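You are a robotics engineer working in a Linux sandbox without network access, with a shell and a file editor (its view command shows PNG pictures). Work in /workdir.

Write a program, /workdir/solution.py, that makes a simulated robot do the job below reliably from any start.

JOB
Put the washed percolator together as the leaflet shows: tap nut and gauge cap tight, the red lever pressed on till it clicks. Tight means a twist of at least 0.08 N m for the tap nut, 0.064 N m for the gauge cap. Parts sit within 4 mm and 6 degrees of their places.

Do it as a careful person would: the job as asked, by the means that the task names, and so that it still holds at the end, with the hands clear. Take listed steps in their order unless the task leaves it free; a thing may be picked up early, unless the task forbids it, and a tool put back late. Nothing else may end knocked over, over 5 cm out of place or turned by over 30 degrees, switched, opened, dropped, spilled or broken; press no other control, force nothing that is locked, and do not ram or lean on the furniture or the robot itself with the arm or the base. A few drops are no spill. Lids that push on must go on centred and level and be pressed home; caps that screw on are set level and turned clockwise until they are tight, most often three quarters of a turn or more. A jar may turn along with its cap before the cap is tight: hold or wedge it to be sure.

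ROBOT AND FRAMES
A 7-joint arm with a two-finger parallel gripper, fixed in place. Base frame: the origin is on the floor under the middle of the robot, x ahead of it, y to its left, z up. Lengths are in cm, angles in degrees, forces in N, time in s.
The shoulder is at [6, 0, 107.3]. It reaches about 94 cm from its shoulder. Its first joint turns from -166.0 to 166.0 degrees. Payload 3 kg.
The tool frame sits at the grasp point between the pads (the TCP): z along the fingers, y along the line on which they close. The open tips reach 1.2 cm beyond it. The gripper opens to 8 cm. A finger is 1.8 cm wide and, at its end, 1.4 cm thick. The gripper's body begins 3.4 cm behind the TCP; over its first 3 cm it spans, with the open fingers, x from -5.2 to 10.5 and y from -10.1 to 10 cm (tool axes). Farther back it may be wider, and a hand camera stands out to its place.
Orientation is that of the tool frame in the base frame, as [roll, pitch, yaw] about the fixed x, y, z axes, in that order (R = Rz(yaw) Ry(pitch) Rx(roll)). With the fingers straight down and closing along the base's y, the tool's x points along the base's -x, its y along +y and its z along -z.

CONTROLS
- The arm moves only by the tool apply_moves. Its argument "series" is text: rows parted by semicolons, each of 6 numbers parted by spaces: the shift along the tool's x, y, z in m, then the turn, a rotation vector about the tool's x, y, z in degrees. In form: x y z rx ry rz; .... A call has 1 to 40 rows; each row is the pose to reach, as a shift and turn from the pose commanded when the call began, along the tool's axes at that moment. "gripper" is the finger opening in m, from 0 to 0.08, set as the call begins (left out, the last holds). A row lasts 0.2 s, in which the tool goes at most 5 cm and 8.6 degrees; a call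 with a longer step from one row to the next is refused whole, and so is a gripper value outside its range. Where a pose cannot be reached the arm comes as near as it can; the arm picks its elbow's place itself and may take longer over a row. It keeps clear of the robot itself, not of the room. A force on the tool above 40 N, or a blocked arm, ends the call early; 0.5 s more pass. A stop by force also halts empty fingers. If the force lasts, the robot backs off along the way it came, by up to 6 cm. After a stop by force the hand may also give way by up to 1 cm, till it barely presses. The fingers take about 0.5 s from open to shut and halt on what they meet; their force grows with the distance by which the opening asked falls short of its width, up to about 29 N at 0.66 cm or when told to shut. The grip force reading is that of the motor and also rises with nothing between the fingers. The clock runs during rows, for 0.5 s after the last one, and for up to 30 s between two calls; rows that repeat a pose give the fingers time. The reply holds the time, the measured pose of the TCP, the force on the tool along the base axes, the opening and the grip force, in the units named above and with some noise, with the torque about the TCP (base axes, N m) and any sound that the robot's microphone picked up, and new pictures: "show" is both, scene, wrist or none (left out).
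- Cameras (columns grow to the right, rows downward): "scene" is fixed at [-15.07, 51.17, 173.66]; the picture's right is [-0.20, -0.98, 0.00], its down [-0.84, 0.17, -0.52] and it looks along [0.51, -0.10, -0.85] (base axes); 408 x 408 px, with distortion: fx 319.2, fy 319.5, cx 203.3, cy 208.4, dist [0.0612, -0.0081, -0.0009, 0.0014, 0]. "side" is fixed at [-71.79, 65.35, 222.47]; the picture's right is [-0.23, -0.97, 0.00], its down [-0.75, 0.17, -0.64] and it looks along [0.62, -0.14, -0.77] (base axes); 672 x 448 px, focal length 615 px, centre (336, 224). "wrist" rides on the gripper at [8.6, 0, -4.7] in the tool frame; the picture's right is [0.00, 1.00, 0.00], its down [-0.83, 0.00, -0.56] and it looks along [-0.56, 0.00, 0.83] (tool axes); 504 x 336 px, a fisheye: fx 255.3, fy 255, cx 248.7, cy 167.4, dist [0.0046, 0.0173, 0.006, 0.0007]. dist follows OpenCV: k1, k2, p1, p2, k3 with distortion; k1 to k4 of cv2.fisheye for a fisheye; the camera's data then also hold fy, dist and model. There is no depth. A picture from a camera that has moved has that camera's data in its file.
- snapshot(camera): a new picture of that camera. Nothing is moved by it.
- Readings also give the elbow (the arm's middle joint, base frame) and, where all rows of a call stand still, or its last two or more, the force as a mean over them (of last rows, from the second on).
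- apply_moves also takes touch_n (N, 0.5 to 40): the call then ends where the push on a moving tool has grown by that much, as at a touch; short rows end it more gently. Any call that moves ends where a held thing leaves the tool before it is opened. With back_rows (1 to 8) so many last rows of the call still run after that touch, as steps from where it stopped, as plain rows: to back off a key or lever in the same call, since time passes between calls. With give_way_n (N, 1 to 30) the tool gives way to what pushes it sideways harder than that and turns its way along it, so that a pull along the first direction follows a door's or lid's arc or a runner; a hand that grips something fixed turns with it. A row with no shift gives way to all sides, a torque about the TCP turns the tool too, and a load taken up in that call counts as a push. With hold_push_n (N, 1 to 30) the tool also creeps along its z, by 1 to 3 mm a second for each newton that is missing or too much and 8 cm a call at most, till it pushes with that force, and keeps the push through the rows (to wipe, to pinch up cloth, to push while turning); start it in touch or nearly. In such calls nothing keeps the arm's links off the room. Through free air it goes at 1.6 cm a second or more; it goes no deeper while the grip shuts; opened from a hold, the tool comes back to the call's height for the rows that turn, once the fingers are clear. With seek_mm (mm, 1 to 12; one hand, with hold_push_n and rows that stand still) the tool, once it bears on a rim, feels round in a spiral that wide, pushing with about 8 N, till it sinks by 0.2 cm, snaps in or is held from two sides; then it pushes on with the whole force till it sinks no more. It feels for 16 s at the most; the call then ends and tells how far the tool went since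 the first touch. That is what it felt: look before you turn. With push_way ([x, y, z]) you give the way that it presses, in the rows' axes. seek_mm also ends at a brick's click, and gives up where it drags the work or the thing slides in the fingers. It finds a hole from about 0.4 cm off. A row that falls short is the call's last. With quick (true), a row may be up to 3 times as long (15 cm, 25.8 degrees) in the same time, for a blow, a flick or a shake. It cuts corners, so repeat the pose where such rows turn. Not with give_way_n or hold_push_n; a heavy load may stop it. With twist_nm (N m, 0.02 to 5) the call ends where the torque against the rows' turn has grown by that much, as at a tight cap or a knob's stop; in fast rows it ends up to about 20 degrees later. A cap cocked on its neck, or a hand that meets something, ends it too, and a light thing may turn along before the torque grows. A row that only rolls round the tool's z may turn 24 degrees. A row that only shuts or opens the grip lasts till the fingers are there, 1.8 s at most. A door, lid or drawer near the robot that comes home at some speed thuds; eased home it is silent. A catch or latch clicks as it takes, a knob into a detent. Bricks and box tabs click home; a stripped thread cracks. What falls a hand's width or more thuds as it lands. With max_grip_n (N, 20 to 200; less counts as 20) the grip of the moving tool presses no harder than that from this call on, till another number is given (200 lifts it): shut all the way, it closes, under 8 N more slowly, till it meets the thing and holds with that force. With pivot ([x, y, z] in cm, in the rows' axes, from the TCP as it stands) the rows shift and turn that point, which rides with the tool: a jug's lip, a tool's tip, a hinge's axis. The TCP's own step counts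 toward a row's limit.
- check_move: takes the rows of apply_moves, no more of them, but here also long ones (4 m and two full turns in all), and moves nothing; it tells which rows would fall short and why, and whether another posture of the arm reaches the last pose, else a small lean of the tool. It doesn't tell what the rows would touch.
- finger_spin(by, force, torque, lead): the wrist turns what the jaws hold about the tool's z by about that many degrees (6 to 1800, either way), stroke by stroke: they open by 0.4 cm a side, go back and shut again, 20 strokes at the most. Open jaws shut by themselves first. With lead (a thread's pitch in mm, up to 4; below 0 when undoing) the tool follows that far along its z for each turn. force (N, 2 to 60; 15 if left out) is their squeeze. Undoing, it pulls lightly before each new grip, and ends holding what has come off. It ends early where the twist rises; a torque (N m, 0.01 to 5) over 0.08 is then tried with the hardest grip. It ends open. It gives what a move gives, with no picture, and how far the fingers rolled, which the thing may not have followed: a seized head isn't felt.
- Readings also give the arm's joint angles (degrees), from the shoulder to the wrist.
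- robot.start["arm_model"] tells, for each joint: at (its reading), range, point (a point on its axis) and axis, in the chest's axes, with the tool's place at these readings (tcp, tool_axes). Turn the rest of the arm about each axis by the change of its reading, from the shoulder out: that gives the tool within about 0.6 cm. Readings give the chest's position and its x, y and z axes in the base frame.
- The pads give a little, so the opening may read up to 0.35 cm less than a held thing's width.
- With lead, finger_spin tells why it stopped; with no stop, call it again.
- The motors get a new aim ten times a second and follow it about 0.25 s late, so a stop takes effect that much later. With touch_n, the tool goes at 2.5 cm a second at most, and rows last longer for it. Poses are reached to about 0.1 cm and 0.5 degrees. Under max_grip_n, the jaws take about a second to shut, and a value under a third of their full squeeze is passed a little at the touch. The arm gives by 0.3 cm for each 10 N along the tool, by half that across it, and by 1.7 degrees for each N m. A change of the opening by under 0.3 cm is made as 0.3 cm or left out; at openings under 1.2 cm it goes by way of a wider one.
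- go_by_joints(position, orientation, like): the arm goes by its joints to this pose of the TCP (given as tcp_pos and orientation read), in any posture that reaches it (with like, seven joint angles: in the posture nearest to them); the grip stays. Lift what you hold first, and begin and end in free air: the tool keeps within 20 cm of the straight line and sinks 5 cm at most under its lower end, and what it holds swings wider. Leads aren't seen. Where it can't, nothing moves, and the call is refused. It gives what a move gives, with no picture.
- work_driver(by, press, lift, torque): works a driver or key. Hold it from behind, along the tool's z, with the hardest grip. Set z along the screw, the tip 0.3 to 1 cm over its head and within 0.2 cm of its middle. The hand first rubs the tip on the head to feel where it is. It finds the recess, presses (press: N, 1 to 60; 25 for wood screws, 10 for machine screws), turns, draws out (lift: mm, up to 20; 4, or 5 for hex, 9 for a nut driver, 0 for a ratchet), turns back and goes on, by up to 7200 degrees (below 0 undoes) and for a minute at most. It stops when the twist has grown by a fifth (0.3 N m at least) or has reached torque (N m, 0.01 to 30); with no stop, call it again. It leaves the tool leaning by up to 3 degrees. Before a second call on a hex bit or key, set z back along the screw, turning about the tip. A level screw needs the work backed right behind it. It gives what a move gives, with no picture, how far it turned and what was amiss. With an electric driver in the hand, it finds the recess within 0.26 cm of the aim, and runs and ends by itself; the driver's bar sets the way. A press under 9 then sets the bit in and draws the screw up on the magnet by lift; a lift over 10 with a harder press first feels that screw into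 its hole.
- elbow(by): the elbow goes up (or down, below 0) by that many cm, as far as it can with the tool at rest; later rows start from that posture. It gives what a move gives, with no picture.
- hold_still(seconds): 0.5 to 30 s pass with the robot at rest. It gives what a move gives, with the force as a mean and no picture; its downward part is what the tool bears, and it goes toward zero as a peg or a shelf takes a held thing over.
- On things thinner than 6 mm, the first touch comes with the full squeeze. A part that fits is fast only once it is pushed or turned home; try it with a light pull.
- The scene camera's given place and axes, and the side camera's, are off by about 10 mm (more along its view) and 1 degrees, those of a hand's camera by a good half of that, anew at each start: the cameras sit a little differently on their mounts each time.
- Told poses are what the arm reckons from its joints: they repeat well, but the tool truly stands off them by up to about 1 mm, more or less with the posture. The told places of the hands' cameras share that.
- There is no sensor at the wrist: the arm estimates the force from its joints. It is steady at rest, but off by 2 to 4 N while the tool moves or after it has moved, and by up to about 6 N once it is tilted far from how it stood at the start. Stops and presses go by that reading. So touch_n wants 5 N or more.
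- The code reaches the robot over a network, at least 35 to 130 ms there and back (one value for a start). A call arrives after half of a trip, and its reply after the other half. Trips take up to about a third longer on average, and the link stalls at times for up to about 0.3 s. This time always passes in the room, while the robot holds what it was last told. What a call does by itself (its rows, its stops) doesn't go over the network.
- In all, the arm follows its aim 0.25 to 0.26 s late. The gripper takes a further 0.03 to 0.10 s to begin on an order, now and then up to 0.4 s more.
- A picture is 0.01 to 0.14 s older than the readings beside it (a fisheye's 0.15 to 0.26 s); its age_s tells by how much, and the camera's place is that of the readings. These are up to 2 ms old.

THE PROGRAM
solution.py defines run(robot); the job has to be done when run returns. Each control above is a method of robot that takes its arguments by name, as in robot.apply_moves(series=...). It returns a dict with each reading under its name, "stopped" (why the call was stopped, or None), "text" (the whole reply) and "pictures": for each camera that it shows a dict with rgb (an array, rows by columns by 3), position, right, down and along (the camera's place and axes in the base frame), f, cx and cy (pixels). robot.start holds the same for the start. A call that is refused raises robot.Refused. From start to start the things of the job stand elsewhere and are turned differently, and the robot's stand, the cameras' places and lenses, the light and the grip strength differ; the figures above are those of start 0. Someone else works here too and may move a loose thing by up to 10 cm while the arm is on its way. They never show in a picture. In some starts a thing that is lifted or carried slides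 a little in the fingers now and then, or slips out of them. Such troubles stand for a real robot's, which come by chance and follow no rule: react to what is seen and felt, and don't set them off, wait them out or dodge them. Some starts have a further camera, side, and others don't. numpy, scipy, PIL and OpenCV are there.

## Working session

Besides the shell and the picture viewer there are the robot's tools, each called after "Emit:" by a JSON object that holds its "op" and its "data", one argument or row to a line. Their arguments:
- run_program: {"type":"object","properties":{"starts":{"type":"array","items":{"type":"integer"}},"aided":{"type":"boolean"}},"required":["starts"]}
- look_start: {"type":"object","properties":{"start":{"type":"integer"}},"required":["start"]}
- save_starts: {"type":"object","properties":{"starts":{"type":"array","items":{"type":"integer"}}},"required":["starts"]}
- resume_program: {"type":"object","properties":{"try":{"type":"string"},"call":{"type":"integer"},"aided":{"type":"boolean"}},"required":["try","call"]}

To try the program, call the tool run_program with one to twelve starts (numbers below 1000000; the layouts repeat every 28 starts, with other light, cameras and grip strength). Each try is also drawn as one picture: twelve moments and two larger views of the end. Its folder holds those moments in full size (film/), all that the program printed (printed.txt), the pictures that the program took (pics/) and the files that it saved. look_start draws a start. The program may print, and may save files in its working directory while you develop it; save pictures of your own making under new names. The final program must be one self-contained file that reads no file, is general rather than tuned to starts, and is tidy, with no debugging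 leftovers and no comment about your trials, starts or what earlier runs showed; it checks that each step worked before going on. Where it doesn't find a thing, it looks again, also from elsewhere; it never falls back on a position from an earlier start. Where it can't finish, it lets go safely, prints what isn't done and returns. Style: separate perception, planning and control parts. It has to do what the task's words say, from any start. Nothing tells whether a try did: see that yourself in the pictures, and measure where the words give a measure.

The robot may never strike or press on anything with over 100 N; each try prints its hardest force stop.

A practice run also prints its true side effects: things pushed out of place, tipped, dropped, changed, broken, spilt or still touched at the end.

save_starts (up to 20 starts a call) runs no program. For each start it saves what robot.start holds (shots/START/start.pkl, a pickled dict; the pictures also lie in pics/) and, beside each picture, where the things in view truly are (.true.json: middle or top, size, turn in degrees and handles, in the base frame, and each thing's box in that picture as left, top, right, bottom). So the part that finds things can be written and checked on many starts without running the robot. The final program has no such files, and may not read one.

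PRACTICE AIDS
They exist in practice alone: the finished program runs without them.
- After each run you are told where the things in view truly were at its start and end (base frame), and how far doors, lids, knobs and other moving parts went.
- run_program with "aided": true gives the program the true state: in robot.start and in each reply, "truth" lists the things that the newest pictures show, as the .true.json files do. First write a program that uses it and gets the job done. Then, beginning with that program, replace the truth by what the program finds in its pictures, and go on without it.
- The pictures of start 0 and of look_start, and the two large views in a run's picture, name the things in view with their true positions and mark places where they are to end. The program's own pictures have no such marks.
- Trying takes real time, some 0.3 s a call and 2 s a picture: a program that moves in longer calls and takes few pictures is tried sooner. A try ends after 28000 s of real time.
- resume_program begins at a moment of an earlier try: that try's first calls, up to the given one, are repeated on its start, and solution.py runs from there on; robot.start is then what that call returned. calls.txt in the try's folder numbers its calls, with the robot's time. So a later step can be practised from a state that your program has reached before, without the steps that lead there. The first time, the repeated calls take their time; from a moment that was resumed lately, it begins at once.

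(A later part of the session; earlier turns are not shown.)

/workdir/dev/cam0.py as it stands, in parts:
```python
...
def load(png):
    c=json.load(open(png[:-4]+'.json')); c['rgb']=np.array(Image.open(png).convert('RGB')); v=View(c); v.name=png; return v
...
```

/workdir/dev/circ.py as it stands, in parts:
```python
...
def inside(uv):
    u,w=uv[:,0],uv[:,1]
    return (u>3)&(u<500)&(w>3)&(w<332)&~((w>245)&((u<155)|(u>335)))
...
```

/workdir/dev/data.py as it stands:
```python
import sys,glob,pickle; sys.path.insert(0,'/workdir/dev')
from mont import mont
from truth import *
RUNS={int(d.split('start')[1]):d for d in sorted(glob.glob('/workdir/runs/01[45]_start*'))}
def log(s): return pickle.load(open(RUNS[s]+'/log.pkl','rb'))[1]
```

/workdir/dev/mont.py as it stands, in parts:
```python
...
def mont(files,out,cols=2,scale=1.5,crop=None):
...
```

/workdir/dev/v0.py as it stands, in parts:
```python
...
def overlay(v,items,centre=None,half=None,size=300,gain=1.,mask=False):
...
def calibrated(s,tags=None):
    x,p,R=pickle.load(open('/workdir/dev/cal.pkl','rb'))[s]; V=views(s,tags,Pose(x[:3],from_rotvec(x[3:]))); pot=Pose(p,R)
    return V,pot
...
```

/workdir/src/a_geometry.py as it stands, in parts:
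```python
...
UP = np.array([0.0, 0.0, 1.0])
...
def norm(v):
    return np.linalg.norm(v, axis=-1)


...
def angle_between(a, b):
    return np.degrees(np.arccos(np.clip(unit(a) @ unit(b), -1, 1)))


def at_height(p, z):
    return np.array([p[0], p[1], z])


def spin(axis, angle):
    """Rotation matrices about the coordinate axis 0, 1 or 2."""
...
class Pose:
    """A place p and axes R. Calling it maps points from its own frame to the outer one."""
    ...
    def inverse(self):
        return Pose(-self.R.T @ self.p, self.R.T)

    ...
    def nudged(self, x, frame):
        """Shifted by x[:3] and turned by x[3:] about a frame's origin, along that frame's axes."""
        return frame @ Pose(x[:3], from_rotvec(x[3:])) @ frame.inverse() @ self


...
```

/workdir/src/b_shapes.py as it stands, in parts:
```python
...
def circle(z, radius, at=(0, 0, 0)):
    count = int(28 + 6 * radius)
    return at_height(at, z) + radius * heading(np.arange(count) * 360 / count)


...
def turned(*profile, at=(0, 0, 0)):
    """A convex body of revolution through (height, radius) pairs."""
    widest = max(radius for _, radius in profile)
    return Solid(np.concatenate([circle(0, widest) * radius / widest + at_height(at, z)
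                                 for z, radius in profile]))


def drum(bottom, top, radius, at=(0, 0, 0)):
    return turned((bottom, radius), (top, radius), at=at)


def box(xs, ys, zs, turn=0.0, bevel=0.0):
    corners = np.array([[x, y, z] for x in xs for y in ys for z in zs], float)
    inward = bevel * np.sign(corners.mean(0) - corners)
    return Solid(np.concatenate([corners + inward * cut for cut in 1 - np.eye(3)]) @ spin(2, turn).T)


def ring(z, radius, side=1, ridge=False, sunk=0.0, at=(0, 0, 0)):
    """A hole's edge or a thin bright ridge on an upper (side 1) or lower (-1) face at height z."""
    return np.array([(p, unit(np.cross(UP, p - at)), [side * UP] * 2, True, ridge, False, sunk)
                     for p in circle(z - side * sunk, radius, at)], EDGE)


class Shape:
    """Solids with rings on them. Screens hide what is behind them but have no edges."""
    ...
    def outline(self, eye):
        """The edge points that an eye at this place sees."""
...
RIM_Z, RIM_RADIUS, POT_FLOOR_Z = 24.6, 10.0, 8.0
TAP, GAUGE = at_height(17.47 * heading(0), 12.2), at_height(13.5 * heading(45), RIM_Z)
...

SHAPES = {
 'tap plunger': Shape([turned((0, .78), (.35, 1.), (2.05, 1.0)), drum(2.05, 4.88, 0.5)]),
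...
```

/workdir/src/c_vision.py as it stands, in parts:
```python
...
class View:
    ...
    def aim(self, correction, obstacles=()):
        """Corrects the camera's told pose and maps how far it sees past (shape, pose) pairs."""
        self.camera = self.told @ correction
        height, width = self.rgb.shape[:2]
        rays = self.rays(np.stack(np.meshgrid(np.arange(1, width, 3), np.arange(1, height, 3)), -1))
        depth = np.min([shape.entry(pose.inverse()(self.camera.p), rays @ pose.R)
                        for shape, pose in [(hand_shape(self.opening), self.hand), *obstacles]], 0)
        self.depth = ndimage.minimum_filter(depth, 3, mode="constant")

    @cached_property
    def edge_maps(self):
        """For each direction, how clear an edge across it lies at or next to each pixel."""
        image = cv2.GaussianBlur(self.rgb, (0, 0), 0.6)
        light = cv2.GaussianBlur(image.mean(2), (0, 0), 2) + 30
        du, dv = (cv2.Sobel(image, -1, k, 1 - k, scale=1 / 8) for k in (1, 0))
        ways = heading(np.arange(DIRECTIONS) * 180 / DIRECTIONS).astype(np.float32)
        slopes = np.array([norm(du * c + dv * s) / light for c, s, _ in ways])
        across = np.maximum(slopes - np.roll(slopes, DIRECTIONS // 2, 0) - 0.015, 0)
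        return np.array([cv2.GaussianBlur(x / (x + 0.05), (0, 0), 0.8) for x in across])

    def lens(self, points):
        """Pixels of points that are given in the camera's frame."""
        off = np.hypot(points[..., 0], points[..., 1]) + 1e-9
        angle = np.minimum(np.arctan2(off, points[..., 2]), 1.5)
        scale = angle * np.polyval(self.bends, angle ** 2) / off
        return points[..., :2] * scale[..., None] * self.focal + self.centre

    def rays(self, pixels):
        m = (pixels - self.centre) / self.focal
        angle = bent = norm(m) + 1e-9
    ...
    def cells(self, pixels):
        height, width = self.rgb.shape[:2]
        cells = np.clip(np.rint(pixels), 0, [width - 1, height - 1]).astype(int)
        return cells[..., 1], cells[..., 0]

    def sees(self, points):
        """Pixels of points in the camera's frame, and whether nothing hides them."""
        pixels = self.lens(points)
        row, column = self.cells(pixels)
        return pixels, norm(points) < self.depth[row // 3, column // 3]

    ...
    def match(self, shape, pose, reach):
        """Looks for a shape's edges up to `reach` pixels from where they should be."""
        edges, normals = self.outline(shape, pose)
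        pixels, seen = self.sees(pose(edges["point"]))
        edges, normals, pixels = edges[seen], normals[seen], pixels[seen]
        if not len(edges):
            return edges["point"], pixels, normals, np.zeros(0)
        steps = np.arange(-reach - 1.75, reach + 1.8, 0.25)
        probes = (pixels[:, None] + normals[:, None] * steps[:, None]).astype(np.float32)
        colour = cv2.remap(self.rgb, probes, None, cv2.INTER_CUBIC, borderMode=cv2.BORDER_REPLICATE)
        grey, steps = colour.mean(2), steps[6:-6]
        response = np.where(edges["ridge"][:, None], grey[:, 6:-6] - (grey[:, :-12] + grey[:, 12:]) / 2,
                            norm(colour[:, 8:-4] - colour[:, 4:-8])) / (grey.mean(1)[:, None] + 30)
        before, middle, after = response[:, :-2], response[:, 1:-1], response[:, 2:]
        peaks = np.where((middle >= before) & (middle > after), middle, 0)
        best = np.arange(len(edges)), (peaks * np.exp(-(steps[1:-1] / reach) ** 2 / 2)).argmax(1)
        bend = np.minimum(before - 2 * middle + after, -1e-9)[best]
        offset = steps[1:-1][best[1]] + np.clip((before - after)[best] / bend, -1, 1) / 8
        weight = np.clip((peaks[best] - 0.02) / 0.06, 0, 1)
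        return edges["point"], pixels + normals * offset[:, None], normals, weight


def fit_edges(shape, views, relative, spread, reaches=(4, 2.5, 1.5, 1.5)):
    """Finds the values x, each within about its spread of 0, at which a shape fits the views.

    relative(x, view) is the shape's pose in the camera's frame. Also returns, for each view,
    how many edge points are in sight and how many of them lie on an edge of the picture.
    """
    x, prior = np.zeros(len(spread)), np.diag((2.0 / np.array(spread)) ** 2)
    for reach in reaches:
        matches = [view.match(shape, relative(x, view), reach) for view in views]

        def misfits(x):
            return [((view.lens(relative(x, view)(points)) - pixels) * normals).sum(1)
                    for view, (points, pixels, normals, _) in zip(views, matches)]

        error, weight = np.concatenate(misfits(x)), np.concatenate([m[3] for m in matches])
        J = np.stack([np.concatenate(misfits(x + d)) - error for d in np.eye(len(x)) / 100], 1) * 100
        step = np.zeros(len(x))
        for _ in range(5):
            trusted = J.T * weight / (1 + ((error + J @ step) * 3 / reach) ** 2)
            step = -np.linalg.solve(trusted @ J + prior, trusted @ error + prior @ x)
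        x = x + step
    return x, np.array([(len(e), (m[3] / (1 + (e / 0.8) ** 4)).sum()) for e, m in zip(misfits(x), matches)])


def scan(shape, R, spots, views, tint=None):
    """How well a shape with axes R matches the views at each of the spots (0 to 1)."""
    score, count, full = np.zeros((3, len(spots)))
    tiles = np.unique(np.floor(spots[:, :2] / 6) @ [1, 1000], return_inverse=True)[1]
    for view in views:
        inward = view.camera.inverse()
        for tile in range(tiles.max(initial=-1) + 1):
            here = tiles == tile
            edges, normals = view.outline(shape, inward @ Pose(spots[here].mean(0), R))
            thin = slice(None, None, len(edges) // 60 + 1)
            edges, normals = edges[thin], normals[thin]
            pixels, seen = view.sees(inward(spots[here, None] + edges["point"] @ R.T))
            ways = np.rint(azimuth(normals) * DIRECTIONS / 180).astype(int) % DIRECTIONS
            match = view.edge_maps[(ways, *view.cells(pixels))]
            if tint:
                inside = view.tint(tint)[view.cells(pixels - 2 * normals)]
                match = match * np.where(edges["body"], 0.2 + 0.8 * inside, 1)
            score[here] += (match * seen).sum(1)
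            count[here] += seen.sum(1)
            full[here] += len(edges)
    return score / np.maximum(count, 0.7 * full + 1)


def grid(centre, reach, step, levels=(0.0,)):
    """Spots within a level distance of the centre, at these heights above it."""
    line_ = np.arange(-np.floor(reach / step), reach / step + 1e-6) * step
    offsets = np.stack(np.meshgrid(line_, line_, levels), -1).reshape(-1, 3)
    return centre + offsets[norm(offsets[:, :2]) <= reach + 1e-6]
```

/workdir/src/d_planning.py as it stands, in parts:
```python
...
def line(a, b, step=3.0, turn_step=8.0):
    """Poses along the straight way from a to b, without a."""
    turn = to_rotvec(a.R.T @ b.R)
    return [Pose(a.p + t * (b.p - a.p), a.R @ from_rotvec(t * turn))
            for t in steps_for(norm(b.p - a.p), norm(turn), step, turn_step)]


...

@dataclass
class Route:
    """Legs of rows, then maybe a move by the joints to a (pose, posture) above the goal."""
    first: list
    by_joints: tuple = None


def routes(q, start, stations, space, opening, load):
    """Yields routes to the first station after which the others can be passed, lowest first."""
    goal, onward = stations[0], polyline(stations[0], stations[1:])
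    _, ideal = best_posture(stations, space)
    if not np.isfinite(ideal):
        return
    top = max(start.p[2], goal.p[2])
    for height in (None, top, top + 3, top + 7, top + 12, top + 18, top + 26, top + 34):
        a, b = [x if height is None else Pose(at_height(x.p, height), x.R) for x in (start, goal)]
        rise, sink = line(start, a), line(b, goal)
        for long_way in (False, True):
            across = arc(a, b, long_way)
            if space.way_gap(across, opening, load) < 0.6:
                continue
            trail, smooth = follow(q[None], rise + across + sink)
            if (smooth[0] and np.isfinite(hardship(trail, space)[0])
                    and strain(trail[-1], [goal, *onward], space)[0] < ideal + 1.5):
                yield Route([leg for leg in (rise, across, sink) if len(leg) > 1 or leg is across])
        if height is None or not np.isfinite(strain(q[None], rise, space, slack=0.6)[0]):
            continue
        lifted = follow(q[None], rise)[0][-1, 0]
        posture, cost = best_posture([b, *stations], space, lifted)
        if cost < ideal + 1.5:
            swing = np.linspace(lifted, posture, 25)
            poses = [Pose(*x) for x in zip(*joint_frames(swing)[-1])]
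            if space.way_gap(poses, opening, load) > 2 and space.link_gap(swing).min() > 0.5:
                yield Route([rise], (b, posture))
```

```bash
cd /workdir; python3 - <<'E'
s=open('src/b_shapes.py').read()
s=s[:s.index("SHAPES = ")]+'''# Colours, as ranges of warmth (red over blue, %), greenness (%) and brightness.
PALE, DARK = ((-3, 8), (-3, 3), (70, 255)), ((-14, 7), (-4, 3), (0, 115))
RED, SKY = ((5, 99), (-99, -15), (40, 255)), ((-20, -5), (2, 11), (70, 255))
TRAY_BLUE = ((-20, -5), (-4, 3), (80, 255))
TRAY_FLOOR, TRAY_LIP = 0.8, 1.1


@dataclass(eq=False)
class Part:
    """A loose part. Its frame is at its foot, with z along its axis as it is fitted."""
    name: str
    shape: Shape
    tint: tuple
    side: int                # of the pot where it is looked for first: 1 left, -1 right
    bulk: tuple              # (bottom, top, radius) of the drums that cover it
    grip_z: float            # where the fingers take it
    grip_width: float
    seat: np.ndarray         # its foot in the pot's frame when it is fitted
    lying: tuple = ()        # (tilt, roll) in which it rests when it doesn't stand
    yaws: tuple = (0,)       # turns about its axis that look different

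    @property
    def length(self):
        return max(top for _, top, _ in self.bulk)

    @property
    def radius(self):
        return max(radius for _, _, radius in self.bulk)

    @property
    def middle(self):
        return UP * self.length / 2

    def resting(self, R):
        """From the spot of a surface under its middle to its foot, as it rests with axes R."""
        return at_height(-R @ self.middle, -(self.shape.edges["point"] @ R[2]).min())


PLUNGER = Part("tap plunger", Shape([turned((0, 0.78), (0.35, 1.0), (2.05, 1.0)), drum(2.05, 4.88, 0.5)]),
               PALE, 1, ((0, 2.05, 1.0), (2.05, 4.88, 0.5)), 4.2, 1.0, at_height(TAP, 9.4), ((90, 0),))
NUT = Part("tap nut", Shape([drum(0, 1.83, 2.05)], [ring(1.83, 0.53), ring(0, 1.65, -1)]),
           DARK, 1, ((0, 1.83, 2.05),), 1.6, 4.15, at_height(TAP, 11.2))
LEVER = Part("tap lever", Shape([drum(0, 1.77, 1.04), box((-0.48, 0.48), (-0.95, 0.95), (1.5, 4.58), bevel=0.17)],
                                [ring(0, 0.62, -1)]),
             RED, 1, ((0, 4.58, 1.05),), 3.5, 1.9, at_height(TAP, 13.0), ((91, 90), (100, 0), (76, 90)),
             (0, 30, 60, 90, 120, 150))
TUBE = Part("sight tube", Shape([drum(0, 16.6, 0.61)]),
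            SKY, -1, ((0, 16.6, 0.61),), 15.8, 1.2, at_height(GAUGE, 9.0), ((90, 0),))
CAP = Part("gauge cap", Shape([drum(0, 3.02, 1.47)], [ring(0, 1.1, -1)]),
           DARK, 1, ((0, 3.02, 1.5),), 2.3, 3.0, at_height(GAUGE, 23.7), ((90, 0),))
STEM = Part("pump stem", Shape([drum(0, 0.9, 2.22), drum(0.9, 15.15, 0.49), drum(7.0, 7.15, 1.32)]),
            PALE, -1, ((0, 0.9, 2.22), (0.9, 15.15, 0.5), (6.8, 7.15, 1.32)), 14.4, 1.0, UP * 8.0, ((97, 0),))
BASKET = Part("filter basket", Shape([drum(0, 5, 7)], [ring(5, 0.9, sunk=0.1), ring(5, 0.52, sunk=0.1)]),
              PALE, -1, ((0, 5, 7),), 4.6, 1.8, UP * 15.15)
PLATE = Part("spreader plate", Shape([drum(0, 0.35, 7.19), drum(0.35, 2.03, 1.08)], [ring(2.03, 0.52)]),
             PALE, -1, ((0, 0.35, 7.19), (0.35, 2.03, 1.08)), 1.8, 2.15, UP * 20.1)
LID = Part("percolator lid", Shape([turned((1.2, 10.3), (2.7, 2)), drum(0, 1.2, 9.4), drum(3.6, 5.06, 1.66)]),
           PALE, 1, ((0, 1.6, 10.3), (1.6, 2.7, 7), (2.7, 5.06, 1.66)), 4.3, 3.3, UP * 23.4)
PARTS = (PLUNGER, NUT, LEVER, TUBE, CAP, STEM, BASKET, PLATE, LID)


'''
open('src/b_shapes.py','w').write(s)
s=open('src/c_vision.py').read()
s=s.replace('''    def lens(self, points):''','''    @cached_property
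    def colours(self):
        red, green, blue = np.moveaxis(self.rgb, 2, 0)
        total = (red + green + blue + 15) / 100
        return np.stack([(red - blue) / total, (2 * green - red - blue) / total, self.rgb.max(2)], -1)

    def shows(self, tint, pixels):
        """How well the colour at these pixels fits a tint (0 to 1)."""
        colours, (low, high) = self.colours[self.cells(pixels)], np.transpose(tint)
        outside = np.maximum(low - colours, colours - high) / [4, 4, 30]
        return np.clip(1 - outside.max(-1), 0, 1)

    def lens(self, points):''')
s=s.replace('''                inside = view.tint(tint)[view.cells(pixels - 2 * normals)]
                match = match * np.where(edges["body"], 0.2 + 0.8 * inside, 1)
''','''                match = match * np.where(edges["body"], 0.2 + 0.8 * view.shows(tint, pixels - 2 * normals), 1)
''')
s=s.replace('''    relative(x, view) is the shape's pose in the camera's frame. Also returns, for each view,
    how many edge points are in sight and how many of them lie on an edge of the picture.
    """''','''    relative(x, view) is the shape's pose in the camera's frame.
    """''')
a=s.index("    return x, np.array([(len(e)"); b=s.index("def scan(")
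s=s[:a]+'''    return x


def agreement(shape, pose, views, tint=None):
    """The share of a shape's outline that lies on edges of the pictures, with its tint inside."""
    found = expected = 0
    for view in views:
        relative = view.camera.inverse() @ pose
        edges, pixels, normals, weight = view.match(shape, relative, 1.5)
        off = norm(view.lens(relative(edges["point"])) - pixels)
        if tint:
            weight = weight * np.where(edges["body"], 0.2 + 0.8 * view.shows(tint, pixels - 2 * normals), 1)
        found += (weight / (1 + (off / 0.9) ** 4)).sum()
        expected += max(len(edges), 0.5 * len(shape.outline(relative.inverse().p)), 1)
    return found / expected


def refine(shape, pose, views, spread, frame=None, reaches=(4, 2.5, 1.5, 1.5)):
    """The pose, shifted and turned in a frame by about the spread at most, that fits best."""
    frame = frame or pose
    x = fit_edges(shape, views, lambda x, view: view.camera.inverse() @ pose.nudged(x, frame), spread, reaches)
    return pose.nudged(x, frame)


'''+s[b:]
s=s.replace("def fit_edges(shape, views, relative, spread, reaches=(4, 2.5, 1.5, 1.5)):","def fit_edges(shape, views, relative, spread, reaches):")
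s=s.replace('return edges["point"], pixels, normals, np.zeros(0)','return edges, pixels, normals, np.zeros(0)').replace('return edges["point"], pixels + normals','return edges, pixels + normals')
s=s.replace('''view.lens(relative(x, view)(points)) - pixels''','''view.lens(relative(x, view)(edges["point"])) - pixels''').replace("for view, (points, pixels, normals, _)","for view, (edges, pixels, normals, _)")
s+='''@dataclass
class Sighting:
    pose: Pose
    quality: float


def sight(part, pose, views):
    """Fits a part that rests about at this pose."""
    turn = (1.5, 1.5) if pose.tilt < 5 else (8, 8)
    spread = (0.4, 0.4, 0.4, *turn, 20 if len(part.yaws) > 1 else 0.01)
    pose = refine(part.shape, pose, views, spread, Pose(pose(part.middle), pose.R))
    return Sighting(pose, agreement(part.shape, pose, views, part.tint))


def tinted(spots, views, tint):
    """Whether each spot shows the tint in all views that see it, and in one at least."""
    seen, fits = [], []
    for view in views:
        pixels, visible = view.sees(view.camera.inverse()(spots))
        seen.append(visible)
        fits.append(~visible | (view.shows(tint, pixels) > 0.5))
    return np.any(seen, 0) & np.all(fits, 0)


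def search(part, views, spots):
    """The best sightings of a part that stands or lies on one of the spots, best first."""
    guesses = []
    standing = [spin(2, yaw) for yaw in part.yaws]
    lying = [spin(2, yaw) @ spin(1, tilt) @ spin(2, roll)
             for tilt, roll in part.lying for yaw in np.arange(0, 360, min(20, 75 / part.length))]
    for turns in (standing, lying):
        likely = spots
        if turns and part.radius < 3:
            core = part.resting(turns[0]) + turns[0] @ part.middle
            likely = spots[tinted(spots + core, views, part.tint)]
        for R in turns if len(likely) else ():
            feet = likely + part.resting(R)
            scores = scan(part.shape, R, feet, views, part.tint)
            for _ in range(3 if len(turns) == 1 else 1):
                best = scores.argmax()
                guesses.append(Sighting(Pose(feet[best], R), scores[best]))
                scores[norm(feet - feet[best]) < 1.5] = 0
    guesses.sort(key=lambda guess: -guess.quality)
    return sorted((sight(part, guess.pose, views) for guess in guesses[:10]), key=lambda s: -s.quality)


'''
open('src/c_vision.py','w').write(s)
E
cat > dev/p9.py <<'E'
exec(open('/workdir/dev/v0.py').read())
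PP=pickle.load(open('dev/parts.pkl','rb')); POTB=Shape(screens=[drum(0,RIM_Z,10.1)])
for s in map(int,sys.argv[1:]):
    t0=time.time(); V,pot=calibrated(s,('left','right')); line=[]
    for v in V: v.aim(v.told.inverse()@v.camera,[(POTB,pot)])
    for part in PARTS:
        W=[v for v in V if v.tag==('left' if part.side>0 else 'right')]
        sp=grid(pot([8,-31,0]) if part.side>0 else pot([-4,32,0]),26 if part.side>0 else 30,.4,(0,.8)); sp=sp[norm((sp-pot.p)[:,:2])>10]
        r=search(part,W,sp); T=Pose(*PP[s,part.name]); err=[norm(x.pose(part.middle)-T(part.middle)) for x in r]
        wrong=max([x.quality for x,e in zip(r,err) if e>1.5],default=0)
        line.append('%s %.2f/%.2f%s'%(part.name.split()[1][:3],r[0].quality,wrong,'' if err[0]<.35 and angle_between(r[0].pose.axis,T.axis)<15 else ' !%.1f,%d'%(err[0],angle_between(r[0].pose.axis,T.axis))))
    print(s,' | '.join(line),'%.0fs'%(time.time()-t0),flush=True)
E
(timeout 500 python3 dev/p9.py 1 3 4 5 6 9 10 11 > /tmp/o1 2>&1 &  timeout 500 python3 dev/p9.py 13 14 16 19 20 22 25 27 > /tmp/o2 2>&1; wait); cat /tmp/o1 /tmp/o2
```

```text
1 plu 0.85/0.52 | nut 0.86/0.35 | lev 0.84/0.49 | tub 0.67/0.45 | cap 0.89/0.55 | ste 0.77/0.44 | bas 0.74/0.36 | pla 0.92/0.42 | lid 0.88/0.31 34s
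3 plu 0.85/0.42 | nut 0.89/0.32 | lev 0.67/0.52 | tub 0.64/0.44 !0.5,0 | cap 0.78/0.78 !7.2,0 | ste 0.72/0.44 | bas 0.71/0.40 | pla 0.91/0.39 | lid 0.89/0.00 29s
4 plu 0.79/0.52 | nut 0.91/0.33 | lev 0.81/0.00 | tub 0.66/0.32 | cap 0.86/0.46 | ste 0.69/0.48 | bas 0.71/0.41 | pla 0.93/0.42 | lid 0.88/0.00 25s
5 plu 0.85/0.47 | nut 0.91/0.34 | lev 0.71/0.00 !0.6,10 | tub 0.70/0.54 | cap 0.72/0.46 !0.6,0 | ste 0.69/0.44 | bas 0.68/0.40 | pla 0.92/0.38 | lid 0.86/0.00 32s
6 plu 0.89/0.46 | nut 0.92/0.35 | lev 0.85/0.60 | tub 0.55/0.39 !0.6,0 | cap 0.57/0.57 !16.0,173 | ste 0.68/0.47 | bas 0.73/0.38 | pla 0.94/0.38 | lid 0.88/0.00 30s
9 plu 0.85/0.49 | nut 0.89/0.36 | lev 0.77/0.65 | tub 0.79/0.43 | cap 0.79/0.46 | ste 0.73/0.44 | bas 0.74/0.41 | pla 0.93/0.39 | lid 0.88/0.00 51s
10 plu 0.76/0.40 | nut 0.87/0.32 | lev 0.76/0.49 !0.4,5 | tub 0.74/0.47 | cap 0.83/0.58 | ste 0.68/0.42 | bas 0.67/0.35 | pla 0.91/0.35 | lid 0.86/0.00 38s
11 plu 0.81/0.55 !0.5,0 | nut 0.88/0.43 | lev 0.73/0.00 | tub 0.63/0.55 | cap 0.76/0.52 | ste 0.61/0.44 | bas 0.68/0.38 | pla 0.91/0.38 | lid 0.87/0.00 35s
13 plu 0.83/0.37 | nut 0.87/0.31 | lev 0.73/0.60 | tub 0.72/0.46 | cap 0.87/0.42 | ste 0.72/0.45 | bas 0.69/0.35 | pla 0.92/0.35 | lid 0.88/0.00 33s
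14 plu 0.88/0.54 | nut 0.91/0.33 | lev 0.77/0.54 | tub 0.65/0.52 | cap 0.81/0.58 | ste 0.73/0.44 | bas 0.72/0.37 | pla 0.85/0.45 | lid 0.89/0.00 30s
16 plu 0.79/0.45 | nut 0.92/0.45 | lev 0.80/0.51 | tub 0.57/0.50 !0.7,0 | cap 0.88/0.45 | ste 0.67/0.45 | bas 0.71/0.39 | pla 0.93/0.38 | lid 0.86/0.00 37s
19 plu 0.87/0.54 | nut 0.86/0.39 | lev 0.79/0.59 | tub 0.74/0.53 | cap 0.74/0.49 | ste 0.76/0.50 | bas 0.72/0.37 | pla 0.88/0.41 | lid 0.89/0.00 38s
20 plu 0.80/0.48 | nut 0.87/0.32 !0.4,1 | lev 0.83/0.68 | tub 0.65/0.43 | cap 0.89/0.54 | ste 0.75/0.47 | bas 0.71/0.43 | pla 0.90/0.38 | lid 0.84/0.00 30s
22 plu 0.93/0.48 | nut 0.92/0.40 | lev 0.76/0.51 | tub 0.72/0.45 | cap 0.84/0.50 | ste 0.68/0.54 | bas 0.74/0.41 | pla 0.92/0.41 | lid 0.86/0.00 41s
25 plu 0.92/0.58 | nut 0.90/0.35 | lev 0.82/0.45 !0.5,0 | tub 0.66/0.51 !0.4,1 | cap 0.91/0.46 | ste 0.74/0.53 | bas 0.74/0.42 | pla 0.92/0.39 | lid 0.85/0.00 38s
27 plu 0.77/0.46 | nut 0.83/0.34 | lev 0.77/0.60 | tub 0.65/0.41 !0.6,0 | cap 0.79/0.40 | ste 0.73/0.43 | bas 0.71/0.37 | pla 0.92/0.38 | lid 0.85/0.16 49s
```

```bash
cd /workdir; cat > dev/p10.py <<'E'
exec(open('/workdir/dev/v0.py').read())
PP=pickle.load(open('dev/parts.pkl','rb'))
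def feat(c): S=c.sum(-1)+15; return np.stack([100*(c[...,0]-c[...,2])/S,100*(2*c[...,1]-c[...,0]-c[...,2])/S,c.max(-1)],-1)
R={}
for s in sorted(RUNS):
    V,pot=calibrated(s); v=V[0]
    w=np.median(np.concatenate([v.rgb[v.cells(v.lens(v.camera.inverse()(pot(circle(RIM_Z,r)))))] for r in (4,6,8)]),0); gains=w.mean()/w
    for v in V:
        v.rgb*=gains
        for part in PARTS:
            n=part.name; S=part.shape
            if (s,n) not in PP or v.tag not in (n,'left' if part.side>0 else 'right'): continue
            rel=v.camera.inverse()@Pose(*PP[s,n]); e,nr=v.outline(S,rel); px,seen=v.sees(rel(e['point'])); m=seen&e['body']
            if m.sum()>10: R.setdefault(n,[]).append(np.percentile(feat(v.rgb[v.cells((px-2*nr)[m])]),[25,50,75],0))
        def at(name,P):
            px,seen=v.sees(v.camera.inverse()(P))
            if seen.sum()>3: R.setdefault(name,[]).append(np.percentile(feat(v.rgb[v.cells(px[seen])]),[25,50,75],0))
        if v.tag=='left': at('blue',grid(pot([13,-31,.8]),6,1)); at('woodL',grid(pot([14,-12,0]),3,1))
for n,r in R.items():
    r=np.array(r); print(n.ljust(15),len(r),*['%s q1min %4.0f med %s q3max %4.0f |'%(k,r[:,0,i].min(),np.percentile(r[:,1,i],[0,10,50,90,100]).round().astype(int),r[:,2,i].max()) for i,k in enumerate('wg')])
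V,pot=calibrated(6,('gauge cap','left')); P=Pose(*PP[6,'gauge cap'])
mont([overlay(v,it,P(CAP.middle),3.2,330,1.8) for it in ([],[(CAP.shape,P)]) for v in V],'view/a.png',4,1)
E
time timeout 400 python3 dev/p10.py
```

```text
tap plunger     64 w q1min   -6 med [-4 -3 -1  1  2] q3max    4 | g q1min   -2 med [-1  0  0  1  1] q3max    1 |
tap nut         64 w q1min  -19 med [-7 -6 -4 -2 -1] q3max   -0 | g q1min   -4 med [-3 -2 -2 -1 -1] q3max    0 |
tap lever       64 w q1min    2 med [18 22 33 43 47] q3max   55 | g q1min  -54 med [-49 -43 -36 -27 -22] q3max   -9 |
gauge cap       64 w q1min  -19 med [-18  -7  -4  -2   4] q3max    7 | g q1min   -4 med [-3 -3 -2 -1 -1] q3max    0 |
percolator lid  64 w q1min   -6 med [-5 -3 -2 -2 -1] q3max   -0 | g q1min   -2 med [-2 -1 -1  0  0] q3max    0 |
blue            32 w q1min  -18 med [-17 -16 -14 -12  -9] q3max   -3 | g q1min   -4 med [-3 -3 -2 -1 -1] q3max   -1 |
woodL           32 w q1min    8 med [ 8  9 11 12 13] q3max   13 | g q1min   -1 med [0 0 1 1 2] q3max    2 |
sight tube      64 w q1min  -18 med [-16 -16 -14 -12 -11] q3max   -9 | g q1min    1 med [2 3 4 6 6] q3max    8 |
pump stem       64 w q1min   -5 med [-3 -3 -2  1  1] q3max    6 | g q1min   -1 med [-1 -1  0  0  0] q3max    2 |
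filter basket   63 w q1min  -14 med [-4 -3 -2 -2 -1] q3max    0 | g q1min   -2 med [-1 -1  0  0  0] q3max    9 |
spreader plate  64 w q1min   -4 med [-4 -3 -2 -2 -2] q3max   -1 | g q1min   -2 med [-1 -1  0  0  0] q3max    1 |
real	0m12.405s
user	0m11.926s
sys	0m0.336s
```

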